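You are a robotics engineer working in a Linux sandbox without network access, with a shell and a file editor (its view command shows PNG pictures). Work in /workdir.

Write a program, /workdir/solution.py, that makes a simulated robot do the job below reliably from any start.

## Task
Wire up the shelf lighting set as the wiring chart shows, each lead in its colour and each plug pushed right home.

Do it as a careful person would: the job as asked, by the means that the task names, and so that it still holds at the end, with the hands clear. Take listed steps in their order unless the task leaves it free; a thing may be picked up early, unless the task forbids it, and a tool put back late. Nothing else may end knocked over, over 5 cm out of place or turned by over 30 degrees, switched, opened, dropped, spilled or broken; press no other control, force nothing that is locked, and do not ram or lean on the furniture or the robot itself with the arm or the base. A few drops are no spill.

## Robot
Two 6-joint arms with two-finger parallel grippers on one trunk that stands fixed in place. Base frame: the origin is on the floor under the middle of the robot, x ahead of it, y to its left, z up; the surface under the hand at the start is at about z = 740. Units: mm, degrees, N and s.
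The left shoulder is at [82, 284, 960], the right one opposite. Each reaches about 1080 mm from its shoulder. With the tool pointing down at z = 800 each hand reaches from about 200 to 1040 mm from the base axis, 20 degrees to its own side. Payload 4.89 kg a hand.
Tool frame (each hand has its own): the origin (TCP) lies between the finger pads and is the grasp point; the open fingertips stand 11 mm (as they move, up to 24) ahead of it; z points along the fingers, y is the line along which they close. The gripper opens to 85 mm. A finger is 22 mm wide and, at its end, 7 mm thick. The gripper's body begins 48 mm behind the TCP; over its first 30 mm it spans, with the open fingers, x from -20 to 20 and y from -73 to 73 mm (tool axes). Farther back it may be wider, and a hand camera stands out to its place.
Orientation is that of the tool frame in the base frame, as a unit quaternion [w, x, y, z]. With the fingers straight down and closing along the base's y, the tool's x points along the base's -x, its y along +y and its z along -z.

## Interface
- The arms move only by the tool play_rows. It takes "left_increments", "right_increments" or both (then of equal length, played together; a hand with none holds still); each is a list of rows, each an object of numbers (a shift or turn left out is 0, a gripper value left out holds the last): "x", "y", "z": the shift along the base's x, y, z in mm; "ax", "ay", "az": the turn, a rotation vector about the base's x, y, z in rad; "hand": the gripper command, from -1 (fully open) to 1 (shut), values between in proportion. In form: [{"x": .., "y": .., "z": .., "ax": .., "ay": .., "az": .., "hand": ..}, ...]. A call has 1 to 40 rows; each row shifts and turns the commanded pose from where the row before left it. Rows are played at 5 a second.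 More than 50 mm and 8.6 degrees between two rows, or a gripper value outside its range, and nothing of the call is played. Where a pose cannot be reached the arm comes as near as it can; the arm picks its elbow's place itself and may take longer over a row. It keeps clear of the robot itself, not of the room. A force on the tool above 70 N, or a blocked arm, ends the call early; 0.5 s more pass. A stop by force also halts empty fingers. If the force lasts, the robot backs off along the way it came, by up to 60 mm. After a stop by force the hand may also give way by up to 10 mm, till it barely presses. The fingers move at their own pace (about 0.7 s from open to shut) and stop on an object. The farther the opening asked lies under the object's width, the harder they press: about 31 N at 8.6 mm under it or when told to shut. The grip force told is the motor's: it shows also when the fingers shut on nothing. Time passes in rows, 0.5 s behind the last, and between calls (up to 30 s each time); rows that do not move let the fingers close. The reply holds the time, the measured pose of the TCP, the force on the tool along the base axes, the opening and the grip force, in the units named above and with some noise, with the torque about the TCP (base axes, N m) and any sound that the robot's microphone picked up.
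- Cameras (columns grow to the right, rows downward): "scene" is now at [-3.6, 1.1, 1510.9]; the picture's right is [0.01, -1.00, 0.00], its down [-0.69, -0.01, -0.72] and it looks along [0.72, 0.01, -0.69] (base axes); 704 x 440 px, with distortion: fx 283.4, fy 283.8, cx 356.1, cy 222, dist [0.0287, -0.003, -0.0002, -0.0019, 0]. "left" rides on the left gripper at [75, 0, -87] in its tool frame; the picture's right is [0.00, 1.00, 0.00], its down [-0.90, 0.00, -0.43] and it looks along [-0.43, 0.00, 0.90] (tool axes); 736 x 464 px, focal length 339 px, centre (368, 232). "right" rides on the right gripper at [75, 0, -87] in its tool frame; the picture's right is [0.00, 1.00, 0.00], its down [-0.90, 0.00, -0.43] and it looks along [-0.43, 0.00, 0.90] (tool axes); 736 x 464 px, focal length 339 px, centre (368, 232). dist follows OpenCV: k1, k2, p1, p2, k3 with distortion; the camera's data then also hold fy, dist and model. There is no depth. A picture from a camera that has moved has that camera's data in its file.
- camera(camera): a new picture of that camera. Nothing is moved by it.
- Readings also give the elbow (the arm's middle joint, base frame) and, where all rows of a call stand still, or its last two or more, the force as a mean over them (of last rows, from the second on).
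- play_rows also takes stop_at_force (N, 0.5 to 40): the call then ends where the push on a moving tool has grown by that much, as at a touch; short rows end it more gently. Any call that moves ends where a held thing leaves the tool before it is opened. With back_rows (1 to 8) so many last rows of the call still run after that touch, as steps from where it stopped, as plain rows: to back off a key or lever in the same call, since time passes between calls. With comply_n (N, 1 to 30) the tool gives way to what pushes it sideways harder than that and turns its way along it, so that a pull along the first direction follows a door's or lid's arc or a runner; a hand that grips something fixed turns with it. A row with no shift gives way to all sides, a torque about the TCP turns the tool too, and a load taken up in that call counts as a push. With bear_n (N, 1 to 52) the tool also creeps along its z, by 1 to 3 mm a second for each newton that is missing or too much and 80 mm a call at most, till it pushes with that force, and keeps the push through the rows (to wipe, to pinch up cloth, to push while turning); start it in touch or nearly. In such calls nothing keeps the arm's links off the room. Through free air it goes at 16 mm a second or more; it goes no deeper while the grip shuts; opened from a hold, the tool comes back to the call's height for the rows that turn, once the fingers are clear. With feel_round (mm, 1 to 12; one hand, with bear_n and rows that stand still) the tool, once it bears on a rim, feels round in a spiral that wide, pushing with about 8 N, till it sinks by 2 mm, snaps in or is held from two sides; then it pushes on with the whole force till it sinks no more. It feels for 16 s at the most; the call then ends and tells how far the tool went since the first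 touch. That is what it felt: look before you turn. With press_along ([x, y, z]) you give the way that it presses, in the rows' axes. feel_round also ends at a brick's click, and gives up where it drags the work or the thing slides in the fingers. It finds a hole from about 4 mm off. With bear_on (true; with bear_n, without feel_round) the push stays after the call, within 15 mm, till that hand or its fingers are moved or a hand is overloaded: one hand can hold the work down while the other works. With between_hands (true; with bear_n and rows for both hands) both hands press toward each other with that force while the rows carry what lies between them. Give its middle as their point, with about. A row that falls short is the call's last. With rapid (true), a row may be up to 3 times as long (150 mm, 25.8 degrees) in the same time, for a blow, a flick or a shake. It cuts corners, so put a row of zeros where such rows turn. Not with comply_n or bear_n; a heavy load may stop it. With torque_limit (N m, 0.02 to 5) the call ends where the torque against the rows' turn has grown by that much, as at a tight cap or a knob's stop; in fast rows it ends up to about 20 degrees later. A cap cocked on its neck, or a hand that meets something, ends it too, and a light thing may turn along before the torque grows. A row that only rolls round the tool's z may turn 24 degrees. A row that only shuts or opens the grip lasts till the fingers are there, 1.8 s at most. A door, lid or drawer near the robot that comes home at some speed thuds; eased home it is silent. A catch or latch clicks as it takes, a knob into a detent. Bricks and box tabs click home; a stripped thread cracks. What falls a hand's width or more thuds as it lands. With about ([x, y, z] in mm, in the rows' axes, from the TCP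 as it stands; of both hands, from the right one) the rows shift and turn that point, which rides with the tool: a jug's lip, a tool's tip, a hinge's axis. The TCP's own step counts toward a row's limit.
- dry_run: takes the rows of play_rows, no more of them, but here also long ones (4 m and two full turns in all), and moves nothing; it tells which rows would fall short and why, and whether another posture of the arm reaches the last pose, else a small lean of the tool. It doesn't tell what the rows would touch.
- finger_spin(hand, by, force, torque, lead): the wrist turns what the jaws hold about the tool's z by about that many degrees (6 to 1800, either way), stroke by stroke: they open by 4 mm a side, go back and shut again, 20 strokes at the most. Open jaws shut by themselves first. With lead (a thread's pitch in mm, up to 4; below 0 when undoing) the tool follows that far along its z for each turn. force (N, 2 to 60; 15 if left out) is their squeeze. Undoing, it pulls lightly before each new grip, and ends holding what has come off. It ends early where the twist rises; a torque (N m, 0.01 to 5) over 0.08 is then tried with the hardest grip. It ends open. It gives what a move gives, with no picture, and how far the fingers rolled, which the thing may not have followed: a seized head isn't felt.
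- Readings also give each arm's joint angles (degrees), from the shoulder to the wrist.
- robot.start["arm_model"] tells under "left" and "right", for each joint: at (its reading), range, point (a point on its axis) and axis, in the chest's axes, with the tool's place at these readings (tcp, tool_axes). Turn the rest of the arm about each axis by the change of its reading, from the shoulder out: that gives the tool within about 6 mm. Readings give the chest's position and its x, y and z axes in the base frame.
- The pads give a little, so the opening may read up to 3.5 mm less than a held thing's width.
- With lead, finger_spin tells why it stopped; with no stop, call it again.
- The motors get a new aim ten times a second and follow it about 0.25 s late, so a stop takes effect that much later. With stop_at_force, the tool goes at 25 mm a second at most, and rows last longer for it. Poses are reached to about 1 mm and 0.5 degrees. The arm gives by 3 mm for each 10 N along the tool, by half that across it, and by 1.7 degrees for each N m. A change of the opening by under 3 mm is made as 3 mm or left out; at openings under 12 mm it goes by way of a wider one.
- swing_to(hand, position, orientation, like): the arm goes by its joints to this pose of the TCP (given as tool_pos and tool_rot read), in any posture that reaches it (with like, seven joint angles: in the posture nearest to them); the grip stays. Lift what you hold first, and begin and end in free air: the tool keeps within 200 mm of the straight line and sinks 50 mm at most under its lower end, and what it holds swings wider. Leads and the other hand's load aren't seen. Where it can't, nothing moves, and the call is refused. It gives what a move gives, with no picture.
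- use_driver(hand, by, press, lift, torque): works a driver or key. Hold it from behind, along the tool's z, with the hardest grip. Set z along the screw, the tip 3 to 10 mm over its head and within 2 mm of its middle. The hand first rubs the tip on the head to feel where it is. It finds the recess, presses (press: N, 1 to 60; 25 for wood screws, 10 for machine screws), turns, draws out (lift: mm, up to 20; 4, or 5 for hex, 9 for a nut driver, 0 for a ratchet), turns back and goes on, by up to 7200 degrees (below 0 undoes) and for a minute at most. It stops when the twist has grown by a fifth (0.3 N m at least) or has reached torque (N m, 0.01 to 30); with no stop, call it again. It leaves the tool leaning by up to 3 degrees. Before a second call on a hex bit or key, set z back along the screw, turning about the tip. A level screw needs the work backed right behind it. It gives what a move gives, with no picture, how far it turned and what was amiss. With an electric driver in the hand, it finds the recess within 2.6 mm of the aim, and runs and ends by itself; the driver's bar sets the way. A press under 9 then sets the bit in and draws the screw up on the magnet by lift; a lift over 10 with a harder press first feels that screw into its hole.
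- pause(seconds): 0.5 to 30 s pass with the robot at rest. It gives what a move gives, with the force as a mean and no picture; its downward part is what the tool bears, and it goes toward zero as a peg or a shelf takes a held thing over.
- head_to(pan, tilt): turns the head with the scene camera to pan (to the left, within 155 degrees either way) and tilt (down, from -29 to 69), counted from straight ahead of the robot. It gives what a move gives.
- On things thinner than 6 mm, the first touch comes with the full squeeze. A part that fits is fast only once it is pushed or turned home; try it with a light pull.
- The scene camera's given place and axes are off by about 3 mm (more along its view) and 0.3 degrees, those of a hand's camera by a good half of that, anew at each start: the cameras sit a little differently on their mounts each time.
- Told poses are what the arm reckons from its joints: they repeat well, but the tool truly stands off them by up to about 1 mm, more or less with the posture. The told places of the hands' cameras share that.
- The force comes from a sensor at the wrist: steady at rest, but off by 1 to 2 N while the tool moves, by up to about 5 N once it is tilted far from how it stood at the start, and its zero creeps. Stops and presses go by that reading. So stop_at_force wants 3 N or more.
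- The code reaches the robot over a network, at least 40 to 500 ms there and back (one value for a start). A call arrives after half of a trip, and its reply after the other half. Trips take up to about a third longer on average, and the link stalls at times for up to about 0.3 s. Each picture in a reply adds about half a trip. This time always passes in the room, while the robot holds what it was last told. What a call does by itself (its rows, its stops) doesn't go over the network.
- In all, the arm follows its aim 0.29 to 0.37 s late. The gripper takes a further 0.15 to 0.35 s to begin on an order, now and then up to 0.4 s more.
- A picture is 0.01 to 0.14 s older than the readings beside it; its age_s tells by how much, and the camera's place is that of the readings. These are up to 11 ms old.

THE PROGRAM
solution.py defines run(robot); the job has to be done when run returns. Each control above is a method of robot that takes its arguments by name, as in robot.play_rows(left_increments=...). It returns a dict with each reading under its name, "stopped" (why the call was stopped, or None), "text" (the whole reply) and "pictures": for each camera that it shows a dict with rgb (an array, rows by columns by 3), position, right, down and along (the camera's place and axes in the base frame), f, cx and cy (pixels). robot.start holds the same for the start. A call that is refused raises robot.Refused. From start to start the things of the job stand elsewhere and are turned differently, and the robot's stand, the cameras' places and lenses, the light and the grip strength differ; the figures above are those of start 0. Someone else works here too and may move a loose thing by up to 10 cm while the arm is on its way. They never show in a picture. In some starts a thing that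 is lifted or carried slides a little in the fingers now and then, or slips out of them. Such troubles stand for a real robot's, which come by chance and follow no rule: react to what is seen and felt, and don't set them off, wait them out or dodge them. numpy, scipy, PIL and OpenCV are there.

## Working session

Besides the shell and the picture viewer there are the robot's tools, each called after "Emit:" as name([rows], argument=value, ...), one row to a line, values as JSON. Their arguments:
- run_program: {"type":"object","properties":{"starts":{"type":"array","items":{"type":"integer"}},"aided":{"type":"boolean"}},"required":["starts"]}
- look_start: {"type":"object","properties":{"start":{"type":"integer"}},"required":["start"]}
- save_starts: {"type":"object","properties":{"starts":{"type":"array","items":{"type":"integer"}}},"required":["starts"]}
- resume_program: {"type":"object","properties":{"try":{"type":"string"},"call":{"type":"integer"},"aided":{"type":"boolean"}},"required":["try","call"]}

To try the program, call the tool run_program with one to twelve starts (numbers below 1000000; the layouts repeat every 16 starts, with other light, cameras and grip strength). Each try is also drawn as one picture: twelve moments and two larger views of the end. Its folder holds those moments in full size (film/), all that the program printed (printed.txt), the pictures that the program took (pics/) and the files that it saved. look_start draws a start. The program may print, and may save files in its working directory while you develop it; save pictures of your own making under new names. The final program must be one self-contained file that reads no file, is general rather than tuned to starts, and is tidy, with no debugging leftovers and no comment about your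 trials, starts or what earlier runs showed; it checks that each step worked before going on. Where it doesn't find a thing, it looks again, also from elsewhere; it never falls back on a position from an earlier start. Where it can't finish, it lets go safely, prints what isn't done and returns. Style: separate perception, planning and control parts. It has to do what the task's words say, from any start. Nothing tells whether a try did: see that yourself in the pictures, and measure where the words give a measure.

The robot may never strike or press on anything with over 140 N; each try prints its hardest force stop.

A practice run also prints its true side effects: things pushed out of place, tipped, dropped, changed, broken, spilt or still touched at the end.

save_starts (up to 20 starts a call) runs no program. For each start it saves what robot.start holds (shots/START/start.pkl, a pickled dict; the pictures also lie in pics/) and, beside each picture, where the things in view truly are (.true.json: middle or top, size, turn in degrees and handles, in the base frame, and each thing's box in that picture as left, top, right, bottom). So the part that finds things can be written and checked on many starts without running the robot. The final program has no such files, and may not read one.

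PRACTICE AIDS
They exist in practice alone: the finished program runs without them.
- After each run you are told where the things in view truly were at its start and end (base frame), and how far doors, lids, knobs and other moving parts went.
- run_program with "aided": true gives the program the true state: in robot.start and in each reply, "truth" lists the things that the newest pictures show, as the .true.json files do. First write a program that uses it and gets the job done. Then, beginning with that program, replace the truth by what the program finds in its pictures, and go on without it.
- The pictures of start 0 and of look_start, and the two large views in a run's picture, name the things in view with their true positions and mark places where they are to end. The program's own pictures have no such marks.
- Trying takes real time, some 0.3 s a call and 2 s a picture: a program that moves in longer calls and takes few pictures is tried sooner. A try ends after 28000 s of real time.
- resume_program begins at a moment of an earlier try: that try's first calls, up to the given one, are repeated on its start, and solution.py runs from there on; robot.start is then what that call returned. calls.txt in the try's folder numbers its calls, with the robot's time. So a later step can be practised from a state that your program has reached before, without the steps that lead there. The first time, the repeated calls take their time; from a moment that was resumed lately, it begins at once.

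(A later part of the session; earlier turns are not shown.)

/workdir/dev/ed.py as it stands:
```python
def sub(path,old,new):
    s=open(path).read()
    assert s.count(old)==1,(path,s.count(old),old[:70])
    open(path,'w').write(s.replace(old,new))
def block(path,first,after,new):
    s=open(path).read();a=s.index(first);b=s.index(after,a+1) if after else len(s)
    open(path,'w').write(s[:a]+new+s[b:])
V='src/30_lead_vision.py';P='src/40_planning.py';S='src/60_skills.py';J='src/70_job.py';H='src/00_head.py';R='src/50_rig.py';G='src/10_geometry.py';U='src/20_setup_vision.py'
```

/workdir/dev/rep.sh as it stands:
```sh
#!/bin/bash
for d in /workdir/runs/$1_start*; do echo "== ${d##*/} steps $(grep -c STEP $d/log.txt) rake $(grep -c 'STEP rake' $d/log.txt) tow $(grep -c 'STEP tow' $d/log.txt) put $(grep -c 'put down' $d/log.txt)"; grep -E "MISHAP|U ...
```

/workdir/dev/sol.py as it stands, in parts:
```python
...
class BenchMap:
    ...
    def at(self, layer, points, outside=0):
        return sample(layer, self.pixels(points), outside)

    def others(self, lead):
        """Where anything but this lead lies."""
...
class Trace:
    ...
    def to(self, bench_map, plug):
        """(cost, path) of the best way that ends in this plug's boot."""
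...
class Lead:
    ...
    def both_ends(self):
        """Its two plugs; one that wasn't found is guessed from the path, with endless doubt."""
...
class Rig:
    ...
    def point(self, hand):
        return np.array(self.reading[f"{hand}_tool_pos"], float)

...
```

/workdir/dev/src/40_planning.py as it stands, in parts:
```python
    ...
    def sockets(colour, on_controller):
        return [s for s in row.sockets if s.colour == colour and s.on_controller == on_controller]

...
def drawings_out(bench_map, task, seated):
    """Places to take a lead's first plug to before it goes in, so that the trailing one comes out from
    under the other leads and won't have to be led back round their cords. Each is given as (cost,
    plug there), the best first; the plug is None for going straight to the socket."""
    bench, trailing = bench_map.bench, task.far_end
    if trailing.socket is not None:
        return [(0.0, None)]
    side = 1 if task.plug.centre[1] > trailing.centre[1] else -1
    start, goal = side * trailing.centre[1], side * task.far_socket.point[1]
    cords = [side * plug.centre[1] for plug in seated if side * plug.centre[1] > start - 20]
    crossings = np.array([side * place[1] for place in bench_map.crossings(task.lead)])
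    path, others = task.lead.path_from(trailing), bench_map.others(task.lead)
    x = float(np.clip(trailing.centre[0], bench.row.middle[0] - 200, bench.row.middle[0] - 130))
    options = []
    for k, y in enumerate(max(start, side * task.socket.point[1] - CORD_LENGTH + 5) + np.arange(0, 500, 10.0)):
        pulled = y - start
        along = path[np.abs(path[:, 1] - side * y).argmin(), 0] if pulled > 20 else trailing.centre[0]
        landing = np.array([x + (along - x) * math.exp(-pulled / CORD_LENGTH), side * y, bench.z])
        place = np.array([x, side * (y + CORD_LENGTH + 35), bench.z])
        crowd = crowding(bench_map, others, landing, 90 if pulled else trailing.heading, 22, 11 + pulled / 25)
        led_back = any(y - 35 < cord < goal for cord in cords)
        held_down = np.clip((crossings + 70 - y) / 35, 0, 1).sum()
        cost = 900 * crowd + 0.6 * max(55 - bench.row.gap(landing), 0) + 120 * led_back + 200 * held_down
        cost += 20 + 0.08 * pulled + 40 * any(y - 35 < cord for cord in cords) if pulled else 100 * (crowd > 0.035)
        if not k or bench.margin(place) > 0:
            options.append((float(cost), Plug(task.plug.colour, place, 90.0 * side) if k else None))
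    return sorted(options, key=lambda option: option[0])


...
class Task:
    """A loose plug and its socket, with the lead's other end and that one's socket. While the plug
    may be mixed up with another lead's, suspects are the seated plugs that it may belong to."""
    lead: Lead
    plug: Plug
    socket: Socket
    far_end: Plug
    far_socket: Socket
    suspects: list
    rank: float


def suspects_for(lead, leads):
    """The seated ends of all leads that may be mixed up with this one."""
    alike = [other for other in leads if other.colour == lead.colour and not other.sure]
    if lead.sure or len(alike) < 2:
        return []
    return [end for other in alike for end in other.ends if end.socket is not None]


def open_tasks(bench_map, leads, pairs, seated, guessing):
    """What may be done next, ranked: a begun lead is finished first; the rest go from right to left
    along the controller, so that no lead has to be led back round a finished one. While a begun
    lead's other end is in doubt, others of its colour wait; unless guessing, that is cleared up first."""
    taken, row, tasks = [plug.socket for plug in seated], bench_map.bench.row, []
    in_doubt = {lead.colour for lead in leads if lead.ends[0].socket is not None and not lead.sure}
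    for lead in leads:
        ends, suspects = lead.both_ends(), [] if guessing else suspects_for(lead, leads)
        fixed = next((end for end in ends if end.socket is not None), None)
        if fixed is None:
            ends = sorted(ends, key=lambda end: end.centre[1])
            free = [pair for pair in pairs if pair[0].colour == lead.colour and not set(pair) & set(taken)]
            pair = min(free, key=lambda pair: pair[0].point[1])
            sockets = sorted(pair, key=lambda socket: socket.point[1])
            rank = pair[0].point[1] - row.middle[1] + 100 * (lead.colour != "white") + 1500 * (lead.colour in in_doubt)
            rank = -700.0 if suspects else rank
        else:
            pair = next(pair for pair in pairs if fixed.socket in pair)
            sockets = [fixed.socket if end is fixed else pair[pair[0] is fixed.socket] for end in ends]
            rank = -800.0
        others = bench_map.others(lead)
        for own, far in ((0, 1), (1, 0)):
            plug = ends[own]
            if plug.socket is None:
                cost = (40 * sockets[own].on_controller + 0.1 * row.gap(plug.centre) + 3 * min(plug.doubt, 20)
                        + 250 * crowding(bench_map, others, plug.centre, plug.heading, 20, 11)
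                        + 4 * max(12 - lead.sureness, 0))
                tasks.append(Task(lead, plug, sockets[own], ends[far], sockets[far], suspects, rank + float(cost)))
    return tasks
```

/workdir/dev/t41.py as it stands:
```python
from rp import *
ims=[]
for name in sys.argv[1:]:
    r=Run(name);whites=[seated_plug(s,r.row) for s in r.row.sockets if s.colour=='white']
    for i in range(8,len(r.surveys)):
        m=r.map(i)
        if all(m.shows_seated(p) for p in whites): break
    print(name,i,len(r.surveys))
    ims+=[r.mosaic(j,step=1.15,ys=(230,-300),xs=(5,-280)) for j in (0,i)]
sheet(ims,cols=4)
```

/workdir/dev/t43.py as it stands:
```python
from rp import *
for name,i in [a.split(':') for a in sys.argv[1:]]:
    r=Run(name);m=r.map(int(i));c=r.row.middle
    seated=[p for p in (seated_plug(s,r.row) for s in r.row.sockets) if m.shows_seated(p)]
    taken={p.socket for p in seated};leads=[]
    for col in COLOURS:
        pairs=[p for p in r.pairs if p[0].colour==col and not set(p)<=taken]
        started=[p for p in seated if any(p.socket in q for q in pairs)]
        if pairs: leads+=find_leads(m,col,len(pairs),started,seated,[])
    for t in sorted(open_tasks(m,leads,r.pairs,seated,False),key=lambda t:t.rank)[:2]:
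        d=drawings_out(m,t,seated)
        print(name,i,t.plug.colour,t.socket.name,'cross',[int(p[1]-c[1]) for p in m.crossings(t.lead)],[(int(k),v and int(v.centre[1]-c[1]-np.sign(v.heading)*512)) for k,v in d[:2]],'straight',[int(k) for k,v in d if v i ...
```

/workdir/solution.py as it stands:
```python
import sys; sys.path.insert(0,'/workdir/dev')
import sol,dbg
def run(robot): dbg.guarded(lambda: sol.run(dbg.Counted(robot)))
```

Emit:
run_program(starts=[200,213,212,203,202,211,215,206], aided=true)

```text
start 200: the program ran to its end; ended at 1661 s after 985 calls; force stops 0; side effects: none; picture: runs/030_start200/film.png
truly, at the start (base frame, mm): red lead middle [773.0, 192.0, 743.0]; red plug middle [767.0, 451.0, 746.0], turned -1.0 degrees; red plug middle [782.0, -68.0, 746.0], turned -179.0 degrees; yellow lead middle [747.0, 85.0, 743.0]; yellow plug middle [754.0, 348.0, 746.0], turned -3.0 degrees; yellow plug middle [751.0, -178.0, 746.0], turned 180.0 degrees; blue lead middle [760.0, 109.0, 744.0]; blue plug middle [810.0, 360.0, 746.0], turned -12.0 degrees; blue plug middle [681.0, -134.0, 746.0], turned 168.0 degrees; white lead middle [653.0, 14.0, 743.0]; white plug middle [640.0, 275.0, 746.0], turned 3.0 degrees; white plug middle [667.0, -247.0, 746.0], turned -177.0 degrees; white lead middle [723.0, -51.0, 743.0]; white plug middle [712.0, 205.0, 746.0], turned -11.0 degrees; white plug middle [722.0, -310.0, 746.0], turned -176.0 degrees; white lead middle [766.0, -92.0, 743.0]
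truly, at the end (base frame, mm): red lead middle [762.0, 299.0, 749.0]; red plug middle [881.0, 425.0, 764.0], turned -90.0 degrees; red plug middle [881.0, 155.0, 764.0], turned -90.0 degrees; yellow lead middle [753.0, 233.0, 749.0]; yellow plug middle [883.0, 335.0, 764.0], turned -90.0 degrees; yellow plug middle [883.0, 120.0, 764.0], turned -90.0 degrees; blue lead middle [749.0, 180.0, 750.0]; blue plug middle [883.0, 245.0, 764.0], turned -90.0 degrees; blue plug middle [884.0, 85.0, 764.0], turned -90.0 degrees; white lead middle [772.0, -105.0, 750.0]; white plug middle [881.0, 50.0, 764.0], turned -90.0 degrees; white plug middle [881.0, -278.0, 764.0], turned -90.0 degrees; white lead middle [777.0, 1.0, 750.0]; white plug middle [881.0, 15.0, 764.0], turned -90.0 degrees; white plug middle [881.0, -130.0, 764.0], turned -90.0 degrees; white lead middle [781.0, -174.0, 750.0]
done 7, not done 0

start 213: the program ran to its end; ended at 1917 s after 1075 calls; force stops 0; side effects: none; picture: runs/030_start213/film.png
truly, at the start (base frame, mm): red lead middle [685.0, -21.0, 743.0]; red plug middle [705.0, 237.0, 746.0], turned -1.0 degrees; red plug middle [678.0, -280.0, 748.0], turned -172.0 degrees; yellow lead middle [757.0, 97.0, 743.0]; yellow plug middle [787.0, 358.0, 746.0], turned -8.0 degrees; yellow plug middle [733.0, -165.0, 749.0], turned 174.0 degrees; blue lead middle [823.0, 30.0, 745.0]; blue plug middle [858.0, 288.0, 746.0], turned 179.0 degrees; blue plug middle [807.0, -224.0, 746.0], turned 19.0 degrees; white lead middle [682.0, -3.0, 743.0]; white plug middle [643.0, 251.0, 746.0], turned -2.0 degrees; white plug middle [740.0, -257.0, 746.0], turned -169.0 degrees; white lead middle [709.0, -192.0,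 744.0]; white plug middle [716.0, 58.0, 747.0], turned 22.0 degrees; white plug middle [680.0, -448.0, 746.0], turned 176.0 degrees; white lead middle [817.0, -36.0, 743.0]
truly, at the end (base frame, mm): red lead middle [763.0, 209.0, 751.0]; red plug middle [881.0, 325.0, 764.0], turned -90.0 degrees; red plug middle [881.0, 55.0, 764.0], turned -90.0 degrees; yellow lead middle [780.0, 101.0, 750.0]; yellow plug middle [883.0, 235.0, 764.0], turned -90.0 degrees; yellow plug middle [883.0, 20.0, 764.0], turned -90.0 degrees; blue lead middle [801.0, 78.0, 752.0]; blue plug middle [883.0, 145.0, 764.0], turned 90.0 degrees; blue plug middle [883.0, -15.0, 764.0], turned 98.0 degrees; white lead middle [774.0, -276.0, 749.0]; white plug middle [881.0, -120.0, 764.0], turned -90.0 degrees; white plug middle [881.0, -452.0, 764.0], turned -90.0 degrees; white lead middle [770.0, -125.0, 750.0]; white plug middle [881.0, -85.0, 764.0], turned -28.0 degrees; white plug middle [881.0, -230.0, 764.0], turned -90.0 degrees; white lead middle [811.0, -240.0, 760.0]
done 7, not done 0

start 212: the program ran to its end; ended at 1439 s after 844 calls; force stops 0; side effects: none; picture: runs/030_start212/film.png
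truly, at the start (base frame, mm): red lead middle [686.0, 151.0, 743.0]; red plug middle [696.0, 412.0, 746.0], turned -3.0 degrees; red plug middle [677.0, -111.0, 746.0], turned 177.0 degrees; yellow lead middle [797.0, 127.0, 743.0]; yellow plug middle [845.0, 384.0, 746.0], turned 1.0 degrees; yellow plug middle [738.0, -128.0, 746.0], turned 175.0 degrees; blue lead middle [833.0, 142.0, 743.0]; blue plug middle [794.0, 402.0, 746.0], turned 9.0 degrees; blue plug middle [878.0, -117.0, 746.0], turned -176.0 degrees; white lead middle [642.0, -73.0, 743.0]; white plug middle [654.0, 188.0, 746.0], turned -3.0 degrees; white plug middle [630.0, -334.0, 746.0], turned 177.0 degrees; white lead middle [740.0, 16.0, 745.0]; white plug middle [703.0, 273.0, 746.0], turned 12.0 degrees; white plug middle [813.0, -230.0, 748.0], turned -148.0 degrees; white lead middle [822.0, -91.0, 743.0]
truly, at the end (base frame, mm): red lead middle [758.0, 293.0, 750.0]; red plug middle [881.0, 425.0, 764.0], turned -90.0 degrees; red plug middle [881.0, 155.0, 764.0], turned -90.0 degrees; yellow lead middle [763.0, 254.0, 750.0]; yellow plug middle [883.0, 335.0, 764.0], turned -90.0 degrees; yellow plug middle [883.0, 120.0, 764.0], turned -90.0 degrees; blue lead middle [765.0, 211.0, 753.0]; blue plug middle [883.0, 245.0, 764.0], turned -90.0 degrees; blue plug middle [883.0, 85.0, 764.0], turned -73.0 degrees; white lead middle [750.0, -39.0, 750.0]; white plug middle [881.0, 15.0, 764.0], turned -90.0 degrees; white plug middle [881.0, -130.0, 764.0], turned -90.0 degrees; white lead middle [775.0, -100.0, 750.0]; white plug middle [881.0, 50.0, 764.0], turned -90.0 degrees; white plug middle [881.0, -278.0, 764.0], turned -90.0 degrees; white lead middle [759.0, -169.0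, 748.0]
done 7, not done 0

start 203: the program ran to its end; ended at 1622 s after 961 calls; force stops 0; side effects: none; picture: runs/030_start203/film.png
truly, at the start (base frame, mm): red lead middle [665.0, 126.0, 743.0]; red plug middle [667.0, 387.0, 746.0], turned 0.0 degrees; red plug middle [664.0, -135.0, 746.0], turned 180.0 degrees; yellow lead middle [847.0, 61.0, 743.0]; yellow plug middle [845.0, 325.0, 746.0], turned 1.0 degrees; yellow plug middle [849.0, -202.0, 746.0], turned 180.0 degrees; blue lead middle [752.0, 143.0, 743.0]; blue plug middle [729.0, 405.0, 746.0], turned 9.0 degrees; blue plug middle [791.0, -115.0, 746.0], turned -174.0 degrees; white lead middle [706.0, 36.0, 743.0]; white plug middle [653.0, 291.0, 747.0], turned 12.0 degrees; white plug middle [746.0, -220.0, 746.0], turned -174.0 degrees; white lead middle [706.0, -93.0, 744.0]; white plug middle [699.0, 166.0, 746.0], turned 7.0 degrees; white plug middle [712.0, -352.0, 746.0], turned -173.0 degrees; white lead middle [768.0, -88.0, 743.0]
truly, at the end (base frame, mm): red lead middle [758.0, 293.0, 751.0]; red plug middle [881.0, 425.0, 764.0], turned -90.0 degrees; red plug middle [881.0, 155.0, 764.0], turned -90.0 degrees; yellow lead middle [759.0, 244.0, 749.0]; yellow plug middle [883.0, 335.0, 764.0], turned -90.0 degrees; yellow plug middle [883.0, 120.0, 764.0], turned -90.0 degrees; blue lead middle [753.0, 175.0, 750.0]; blue plug middle [883.0, 245.0, 764.0], turned -90.0 degrees; blue plug middle [883.0, 85.0, 764.0], turned -90.0 degrees; white lead middle [826.0, -144.0, 759.0]; white plug middle [881.0, -20.0, 764.0], turned -90.0 degrees; white plug middle [881.0, -351.0, 764.0], turned -91.0 degrees; white lead middle [792.0,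 -132.0, 756.0]; white plug middle [881.0, 15.0, 764.0], turned -90.0 degrees; white plug middle [881.0, -130.0, 764.0], turned -90.0 degrees; white lead middle [778.0, -119.0, 748.0]
done 7, not done 0

start 202: the program ran to its end; ended at 1549 s after 802 calls; force stops 0; side effects: none; picture: runs/030_start202/film.png
truly, at the start (base frame, mm): red lead middle [638.0, 56.0, 743.0]; red plug middle [653.0, 317.0, 746.0], turned -4.0 degrees; red plug middle [624.0, -205.0, 746.0], turned 177.0 degrees; yellow lead middle [696.0, -31.0, 743.0]; yellow plug middle [744.0, 221.0, 746.0], turned -8.0 degrees; yellow plug middle [691.0, -290.0, 746.0], turned 172.0 degrees; blue lead middle [826.0, -76.0, 743.0]; blue plug middle [838.0, 185.0, 746.0], turned -4.0 degrees; blue plug middle [804.0, -336.0, 746.0], turned 179.0 degrees; white lead middle [647.0, -88.0, 743.0]; white plug middle [676.0, 172.0, 746.0], turned -9.0 degrees; white plug middle [630.0, -347.0, 746.0], turned 174.0 degrees; white lead middle [727.0, -26.0, 743.0]; white plug middle [701.0, 234.0, 746.0], turned 6.0 degrees; white plug middle [755.0, -286.0, 749.0], turned -173.0 degrees; white lead middle [753.0, -199.0, 743.0]
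truly, at the end (base frame, mm): red lead middle [758.0, 193.0, 750.0]; red plug middle [881.0, 325.0, 764.0], turned -90.0 degrees; red plug middle [881.0, 55.0, 764.0], turned -90.0 degrees; yellow lead middle [760.0, 147.0, 750.0]; yellow plug middle [883.0, 235.0, 764.0], turned -90.0 degrees; yellow plug middle [883.0, 20.0, 764.0], turned -102.0 degrees; blue lead middle [772.0, 115.0, 751.0]; blue plug middle [883.0, 145.0, 764.0], turned -90.0 degrees; blue plug middle [883.0, -15.0, 764.0], turned -90.0 degrees; white lead middle [770.0, -215.0, 750.0]; white plug middle [881.0, -50.0, 764.0], turned -90.0 degrees; white plug middle [881.0, -378.0, 764.0], turned -90.0 degrees; white lead middle [782.0, -95.0, 749.0]; white plug middle [881.0, -85.0, 764.0], turned -90.0 degrees; white plug middle [881.0, -230.0, 764.0], turned -90.0 degrees; white lead middle [776.0, -274.0, 748.0]
done 7, not done 0

start 211: the program ran to its end; ended at 1972 s after 1109 calls; force stops 0; side effects: none; picture: runs/030_start211/film.png
truly, at the start (base frame, mm): red lead middle [678.0, 207.0, 743.0]; red plug middle [693.0, 466.0, 746.0], turned -3.0 degrees; red plug middle [670.0, -53.0, 746.0], turned 178.0 degrees; yellow lead middle [682.0, 120.0, 744.0]; yellow plug middle [685.0, 382.0, 749.0], turned -4.0 degrees; yellow plug middle [678.0, -143.0, 748.0], turned 179.0 degrees; blue lead middle [821.0, 208.0, 743.0]; blue plug middle [762.0, 464.0, 746.0], turned 12.0 degrees; blue plug middle [880.0, -46.0, 746.0], turned 179.0 degrees; white lead middle [650.0, 43.0, 743.0]; white plug middle [643.0, 304.0, 746.0], turned 2.0 degrees; white plug middle [656.0, -218.0, 746.0], turned -178.0 degrees; white lead middle [693.0, -28.0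, 743.0]; white plug middle [711.0, 232.0, 746.0], turned -6.0 degrees; white plug middle [685.0, -289.0, 746.0], turned -178.0 degrees; white lead middle [795.0, 96.0, 743.0]
truly, at the end (base frame, mm): red lead middle [761.0, 306.0, 749.0]; red plug middle [881.0, 425.0, 764.0], turned -90.0 degrees; red plug middle [881.0, 155.0, 764.0], turned -90.0 degrees; yellow lead middle [764.0, 239.0, 751.0]; yellow plug middle [883.0, 335.0, 764.0], turned -90.0 degrees; yellow plug middle [883.0, 120.0, 764.0], turned -90.0 degrees; blue lead middle [821.0, 111.0, 752.0]; blue plug middle [883.0, 245.0, 764.0], turned -90.0 degrees; blue plug middle [883.0, 85.0, 764.0], turned -99.0 degrees; white lead middle [768.0, -121.0, 750.0]; white plug middle [881.0, 50.0, 763.0], turned -90.0 degrees; white plug middle [881.0, -278.0, 764.0], turned -90.0 degrees; white lead middle [775.0, -5.0, 749.0]; white plug middle [881.0, 15.0, 764.0], turned -90.0 degrees; white plug middle [881.0, -130.0, 764.0], turned -90.0 degrees; white lead middle [771.0, -180.0, 748.0]
done 7, not done 0

start 215: the program ran to its end; ended at 1406 s after 776 calls; force stops 0; side effects: none; picture: runs/030_start215/film.png
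truly, at the start (base frame, mm): red lead middle [662.0, 21.0, 743.0]; red plug middle [646.0, 281.0, 746.0], turned 3.0 degrees; red plug middle [678.0, -240.0, 746.0], turned -177.0 degrees; yellow lead middle [730.0, 89.0, 743.0]; yellow plug middle [717.0, 352.0, 746.0], turned 3.0 degrees; yellow plug middle [744.0, -174.0, 746.0], turned -177.0 degrees; blue lead middle [814.0, -66.0, 743.0]; blue plug middle [799.0, 197.0, 746.0], turned 4.0 degrees; blue plug middle [850.0, -326.0, 746.0], turned -172.0 degrees; white lead middle [641.0, -103.0, 743.0]; white plug middle [644.0, 158.0, 746.0], turned -1.0 degrees; white plug middle [639.0, -364.0, 746.0], turned 179.0 degrees; white lead middle [728.0, -217.0, 743.0]; white plug middle [722.0, 44.0, 746.0], turned 2.0 degrees; white plug middle [736.0, -479.0, 746.0], turned -178.0 degrees; white lead middle [795.0, -74.0, 743.0]
truly, at the end (base frame, mm): red lead middle [759.0, 193.0, 750.0]; red plug middle [881.0, 325.0, 764.0], turned -90.0 degrees; red plug middle [881.0, 55.0, 764.0], turned -90.0 degrees; yellow lead middle [754.0, 142.0, 750.0]; yellow plug middle [883.0, 235.0, 764.0], turned -90.0 degrees; yellow plug middle [883.0, 20.0, 764.0], turned -90.0 degrees; blue lead middle [758.0, 95.0, 749.0]; blue plug middle [884.0, 145.0, 764.0], turned -90.0 degrees; blue plug middle [883.0, -15.0, 764.0], turned -90.0 degrees; white lead middle [774.0, -211.0, 752.0]; white plug middle [881.0, -50.0, 764.0], turned -90.0 degrees; white plug middle [881.0, -378.0, 764.0], turned -90.0 degrees; white lead middle [772.0, -279.0, 750.0]; white plug middle [881.0, -120.0, 764.0], turned -91.0 degrees; white plug middle [881.0, -452.0, 764.0], turned -90.0 degrees; white lead middle [788.0, -101.0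, 748.0]
done 7, not done 0

start 206: the program ran to its end; ended at 1559 s after 749 calls; force stops 0; side effects: none; picture: runs/030_start206/film.png
truly, at the start (base frame, mm): red lead middle [664.0, 207.0, 743.0]; red plug middle [665.0, 468.0, 746.0], turned 0.0 degrees; red plug middle [663.0, -54.0, 746.0], turned 180.0 degrees; yellow lead middle [792.0, 128.0, 743.0]; yellow plug middle [843.0, 385.0, 746.0], turned -8.0 degrees; yellow plug middle [740.0, -130.0, 746.0], turned 168.0 degrees; blue lead middle [813.0, 74.0, 743.0]; blue plug middle [794.0, 331.0, 746.0], turned -4.0 degrees; blue plug middle [877.0, -178.0, 746.0], turned -177.0 degrees; white lead middle [640.0, -46.0, 743.0]; white plug middle [648.0, 215.0, 746.0], turned -2.0 degrees; white plug middle [631.0, -307.0, 746.0], turned 178.0 degrees; white lead middle [752.0, 53.0, 743.0]; white plug middle [761.0, 314.0, 746.0], turned -1.0 degrees; white plug middle [744.0, -208.0, 746.0], turned 178.0 degrees; white lead middle [760.0, -13.0, 744.0]
truly, at the end (base frame, mm): red lead middle [758.0, 294.0, 751.0]; red plug middle [881.0, 425.0, 764.0], turned -90.0 degrees; red plug middle [881.0, 155.0, 764.0], turned -90.0 degrees; yellow lead middle [762.0, 255.0, 749.0]; yellow plug middle [883.0, 335.0, 764.0], turned -90.0 degrees; yellow plug middle [883.0, 120.0, 764.0], turned -90.0 degrees; blue lead middle [760.0, 205.0, 753.0]; blue plug middle [883.0, 245.0, 764.0], turned -90.0 degrees; blue plug middle [883.0, 85.0, 764.0], turned 90.0 degrees; white lead middle [757.0, -17.0, 750.0]; white plug middle [881.0, 15.0, 764.0], turned -90.0 degrees; white plug middle [881.0, -130.0, 764.0], turned -90.0 degrees; white lead middle [778.0, -94.0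, 749.0]; white plug middle [881.0, 50.0, 764.0], turned -90.0 degrees; white plug middle [881.0, -278.0, 764.0], turned -90.0 degrees; white lead middle [772.0, -182.0, 748.0]
done 7, not done 0
```

```bash
cd /workdir/dev; cp rel_v2.py ../solution.py; ./rep.sh 030 | cut -c1-130
```

```text
== 030_start200 steps 24 rake 1 tow 3 put 2
[77] MISHAP there is no room for the fingers 
[196] MISHAP there is no room for the fingers 
[220] MISHAP the cord was caught or slipped 
[257] MISHAP the plug has slid in the fingers 
[531] MISHAP the plug has slid in the fingers 
[628] MISHAP there is no room for the fingers 
[752] MISHAP there is no room for the fingers 
TRUE OUT [-0.1  0.4  0.4 -0.1  0.4  0.4 -0.1 -0.1  nan  nan -0.2  nan -0.2  nan]
PAIRS right 2
TRUE OUT [-0.1  0.4  0.4 -0.1  0.4 -0.6 -0.1 -0.1  nan  nan -0.2  nan -0.2  nan]
PAIRS right 2
== 030_start202 steps 17 rake 0 tow 1 put 0
[395] MISHAP there is no room for the fingers 
[414] MISHAP there is no room for the fingers 
[426] UNSEATED? LIGHT B 2.775117912646366 
TRUE OUT [0.2 0.9 1.1 0.8 1.4 1.5 1.1 1.1 nan nan 1.5 nan 1.8 nan]
PAIRS right 2
TRUE OUT [0.2 0.9 1.1 0.8 1.4 1.5 1.1 1.1 nan nan 1.5 nan 1.8 nan]
PAIRS right 2
== 030_start203 steps 23 rake 2 tow 2 put 2
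[247] MISHAP the cord is caught 
[345] MISHAP there is no room for the fingers 
[594] MISHAP the fingers met something beside the plug 
[621] MISHAP the fingers met something beside the plug 
[675] TEXT left hand out of reach, approached as far as the arm can: row 4 (row 4: joint 3 at its end (1 is at the shoulder); shor
TRUE OUT [ 0.6  1.   0.9  0.2  0.7  0.6  nan  0.1  0.   nan -0.1  nan  nan  0.6]
PAIRS right 2
TRUE OUT [ 0.6  1.   0.9  0.2  0.7  0.6  nan  0.1  0.   nan -0.1  nan  nan -0.4]
PAIRS right 2
== 030_start206 steps 15 rake 1 tow 0 put 0
TRUE OUT [1.5 1.8 1.7 1.  1.4 1.3 0.8 0.7 nan nan 0.4 nan 0.1 nan]
PAIRS right 2
TRUE OUT [1.5 1.8 1.7 1.  1.4 1.3 0.8 0.7 nan nan 0.4 nan 0.1 nan]
PAIRS right 2
== 030_start211 steps 20 rake 2 tow 1 put 1
[95] MISHAP there is no room for the fingers 
[133] MISHAP there is no room for the fingers 
[694] MISHAP the plug doesn't go into its socket 
TRUE OUT [-0.9 -0.3 -0.1 -0.4 -0.9 -0.8 -0.2 -0.2  nan  nan  0.1  nan  0.4  nan]
PAIRS right 2
[901] MISHAP press channel 1 the fingers got no hold of it 
TRUE OUT [-0.9 -0.3 -0.1 -0.4  0.1  0.2 -0.2 -0.2  nan  nan  0.1  nan  0.4  nan]
PAIRS right 2
== 030_start212 steps 18 rake 1 tow 1 put 1
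[93] MISHAP there is no room for the fingers 
[231] MISHAP the plug has slid in the fingers 
TRUE OUT [-1.3 -0.5 -0.3 -0.5  0.1  0.2 -0.2 -0.   nan  nan  0.4  nan  0.9  nan]
PAIRS right 2
TRUE OUT [-1.3 -0.5 -0.3 -0.5  0.1  0.2 -0.2 -0.   nan  nan  0.4  nan  0.9  nan]
PAIRS right 2
== 030_start213 steps 22 rake 1 tow 2 put 4
[330] MISHAP there is no room for the fingers 
[556] MISHAP the plug has slid in the fingers 
[594] MISHAP the plug has slid in the fingers 
[629] MISHAP the plug has slid in the fingers 
[769] MISHAP the plug doesn't go into its socket 
[905] UNSEATED? SENSE 4.765239584643505 
TRUE OUT [ 0.3  0.8  0.7  0.2  0.7  0.7  nan  0.1  0.1  nan  0.1  nan  nan -0. ]
PAIRS right 2
TRUE OUT [ 0.3  0.8  0.7  0.2  0.7  0.7  nan  0.1  0.1  nan  0.1  nan  nan -0. ]
PAIRS right 2
== 030_start215 steps 15 rake 0 tow 0 put 1
[410] MISHAP the plug has slid in the fingers 
TRUE OUT [0.5 1.  1.  0.5 1.  1.  0.5 nan 0.4 nan nan nan 0.4 0.4]
PAIRS right 2
TRUE OUT [ 0.5  1.  -0.   0.5  1.   1.   0.5  nan  0.4  nan  nan  nan  0.4  0.4]
PAIRS right 2
```

```bash
cd /workdir/dev; python t41.py 030_200 030_213 030_212 030_203 030_202 030_211 030_215 030_206 2>&1 | tail -9; grep -n -B28 "doesn't go" ../runs/030_start211/log.txt | cut -c1-150 | tail -30
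```

```text
030_200 13 26
030_213 11 24
030_212 12 20
030_203 21 25
030_202 8 19
030_211 13 22
030_215 8 17
030_206 9 17
--
329-[997]  press moved 0.4 force 27.1 [-27.1  -0.8   3.8] snap 
330-[1004] press grip 13.2 [-0.4  2.  -0.1] 
331-[1005]  press moved 0.4 force 27.4 [-27.4  -1.5   4.3] snap 
332-[1015] press grip 12.7 [-0.6  0.8  0.3] 
333-[1016]  press moved 0.4 force 26.6 [-26.6  -3.3   4. ] snap 
334-[1026] press grip 13.2 [0.  0.6 0.5] 
335-[1027]  press moved 0.7 force 21.6 [-21.6  -2.2   4.8] snap 
336-[1028]  press moved 0.8 force 25.3 [-25.3  -3.3   4.9] snap 
337-[1037] press grip 13.2 [ 0.4 -2.5  0.2] 
338-[1038]  press moved 1.0 force 24.9 [-24.9   2.1   6.5] snap 
339-[1048] press grip 12.7 [ 0.5 -0.5  0.1] 
340-[1049]  press moved 0.6 force 25.7 [-25.7   2.2   4.1] snap 
341-[1057] press grip 12.7 [0.1 0.  0.7] 
342-[1058]  press moved 0.4 force 26.6 [-26.6   3.8   4.7] snap 
343-[1065] press grip 13.2 [-0.8  0.5  0.4] 
344-[1066]  press moved 0.3 force 28.4 [-28.4   4.9   5.4] snap 
345-[1074] press grip 12.7 [-1.2  2.9 -0.3] 
346-[1075]  press moved 0.3 force 27.3 [-27.3   3.9   3.8] snap 
347-[1082] press grip 13.2 [-0.3  2.   0.2] 
348-[1083]  press moved 0.4 force 27.6 [-27.6   3.5   6.9] snap 
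349-[1092] press grip 13.2 [-0.6  1.5  0.2] 
350-[1093]  press moved 0.5 force 28.1 [-28.1   2.6   6.7] snap 
351-[1108] standoffs [ 0.7  0.7  0.8  1.8  0.5  0.4  0.8  0.6 -0.8  1.7  0.2 -0.  -0.3  1.7] 
352-TRUE OUT [-0.9 -0.3 -0.1 -0.4  0.1  0.2 -0.2 -0.2  nan  nan  0.1  nan  0.4  nan]
353-PAIRS right 2
354-[1108] survey [] #081
355-Trying anew with the white plug for channel 4: there is no room for the fingers.
356-Trying anew with the white plug for channel 4: there is no room for the fingers.
357:Trying anew with the yellow plug for SENSE: the plug doesn't go into its socket.
```

View /workdir/v/a.png

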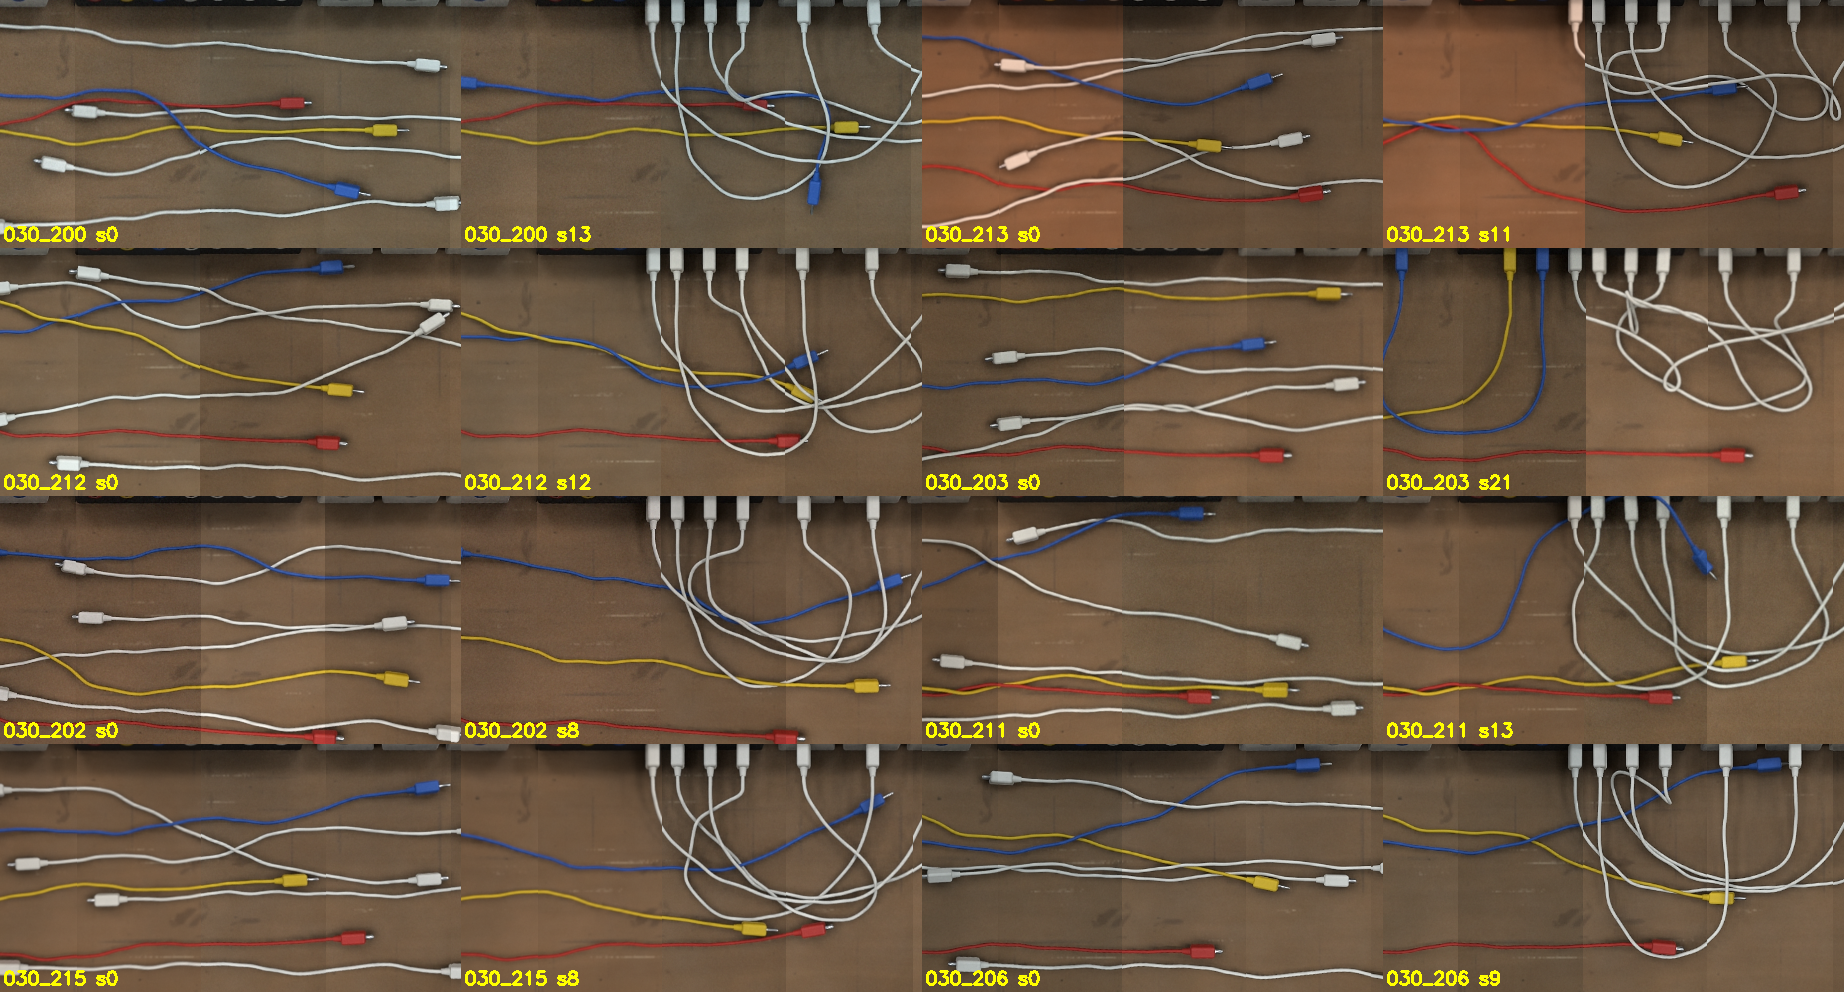

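```bash
cd /workdir/dev; cp -r src src_v6; grep -n "def open_tasks" -A38 src/40_planning.py | grep log; grep -rn "Task(" src t*.py | cut -c1-100 | head; python - <<'E'
from ed import *
sub(P,'''    cords = [side * plug.centre[1] for plug in seated if side * plug.centre[1] > start - 20]
    crossings = np.array([side * place[1] for place in bench_map.crossings(task.lead)])
''','''    wired_before = [s for s in bench.row.sockets if s.colour == "white" and task.lead.colour != "white"]
    cords = [side * s.point[1] for s in wired_before + [plug.socket for plug in seated] if side * s.point[1] > start - 20]
    crossings = np.array([side * place[1] for place in task.crossings])
''')
sub(P,'200 * held_down','130 * held_down')
sub(P,'''    """A loose plug and its socket, with the lead's other end and that one's socket. While the plug
    may be mixed up with another lead's, suspects are the seated plugs that it may belong to."""''','''    """A loose plug and its socket, with the lead's other end and that one's socket. crossings are the
    places where the cord is woven into others. While the plug may be mixed up with another lead's,
    suspects are the seated plugs that it may belong to."""''')
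sub(P,'''    far_socket: Socket
    suspects: list''','''    far_socket: Socket
    crossings: list
    suspects: list''')
sub(P,'''    """What may be done next, ranked: a begun lead is finished first; the rest go from right to left
    along the controller, so that no lead has to be led back round a finished one. While a begun
    lead's other end is in doubt, others of its colour wait; unless guessing, that is cleared up first."""''','''    """What may be done next, ranked. The leads go from right to left along the controller, so that none
    has to be led back round a finished one; but a coloured lead that lies on a white one is first taken
    off it by its outer plug. While a begun lead's other end is in doubt, others of its colour wait;
    unless guessing, that is cleared up first."""''')
sub(P,'''    for lead in leads:
        ends, suspects = lead.both_ends(), [] if guessing else suspects_for(lead, leads)
''','''    on_white = [place for lead in leads if lead.colour == "white" for place in bench_map.crossings(lead)]
    next_up = min(inner.point[1] for inner, outer in pairs if inner not in taken or outer not in taken)
    for lead in leads:
        ends, suspects = lead.both_ends(), [] if guessing else suspects_for(lead, leads)
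        on_top = [place for place in on_white if bench_map.at(bench_map.cover[lead.colour], place) > 0.5]
''')
sub(P,'''            rank = -800.0
''','''            waits = lead.colour != "white" and pair[0].point[1] > next_up
            rank = pair[0].point[1] - row.middle[1] + 100 if waits else -800.0
''')
sub(P,'''        others = bench_map.others(lead)
        for own, far''','''        others, crossings = bench_map.others(lead), bench_map.crossings(lead) + on_top
        for own, far''')
sub(P,'''                        + 4 * max(12 - lead.sureness, 0))
                tasks.append(Task(lead, plug, sockets[own], ends[far], sockets[far], suspects, rank + float(cost)))''','''                        + 4 * max(12 - lead.sureness, 0)
                        - 650 * bool(on_top and fixed is None and not sockets[own].on_controller))
                tasks.append(Task(lead, plug, sockets[own], ends[far], sockets[far], crossings, suspects,
                                  rank + float(cost)))''')
E
./build.sh; sed -i 's/m.crossings(t.lead)/t.crossings/' t43.py; python t43.py 027_213:0 026_200:0 027_212:0 026_202:0 026_203:0 026_204:0 026_206:0 027_210:0 027_211:0 027_215:0 027_214:9 027_214:10
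```

```text
src/40_planning.py:417:                tasks.append(Task(lead, plug, sockets[own], ends[far], socket
027_213 0 blue DIMMER cross [90, 48] [(326, 141), (366, 91)] straight [384]
027_213 0 yellow SENSOR cross [32, -29, -105] [(37, 120), (38, 130)] straight [526]
026_200 0 blue DIMMER cross [-8, 37] [(182, 142), (238, 132)] straight [523]
026_200 0 white LIGHT B cross [] [(31, 131), (31, 121)] straight [37]
027_212 0 blue DIMMER cross [-8, 162, 91] [(347, 139), (389, 129)] straight [666]
027_212 0 white LIGHT B cross [] [(37, -93), (38, -103)] straight [40]
026_202 0 blue DIMMER cross [-78] [(100, 67), (106, 57)] straight [312]
026_202 0 yellow SENSOR cross [173] [(172, 56), (173, 66)] straight [314]
026_203 0 blue DIMMER cross [-40] [(38, 70), (38, 80)] straight [250]
026_203 0 white LIGHT B cross [] [(36, None), (37, 130)] straight [36]
026_204 0 red DRIVER cross [-68] [(38, 56), (39, 66)] straight [413]
026_204 0 white LIGHT B cross [] [(67, 130), (82, 140)] straight [162]
026_206 0 yellow SENSOR cross [-68, 54, -116] [(246, 125), (248, 135)] straight [716]
026_206 0 white LIGHT B cross [] [(13, None), (28, 39)] straight [13]
027_210 0 red DRIVER cross [117, -235, -90, 37] [(234, 117), (237, 137)] straight [619]
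027_210 0 white LIGHT B cross [] [(0, None), (20, 94)] straight [0]
027_211 0 blue DIMMER cross [151, 20] [(185, 91), (197, 81)] straight [550]
027_211 0 white LIGHT B cross [20] [(33, -59), (34, -69)] straight [147]
027_215 0 blue DIMMER cross [30] [(120, 109), (120, 119)] straight [261]
027_215 0 white LIGHT B cross [] [(0, None), (20, 188)] straight [0]
027_214 9 blue DIMMER cross [-192, -158, -81, -26, -4] [(61, 64), (87, 54)] straight [999]
027_214 9 yellow SENSOR cross [1, -54] [(34, 73), (34, 83)] straight [637]
027_214 10 blue DIM cross [125] [(0, None)] straight [0]
027_214 10 yellow SENSOR cross [260, 241, 8, -72] [(334, 83), (335, 93)] straight [881]
```

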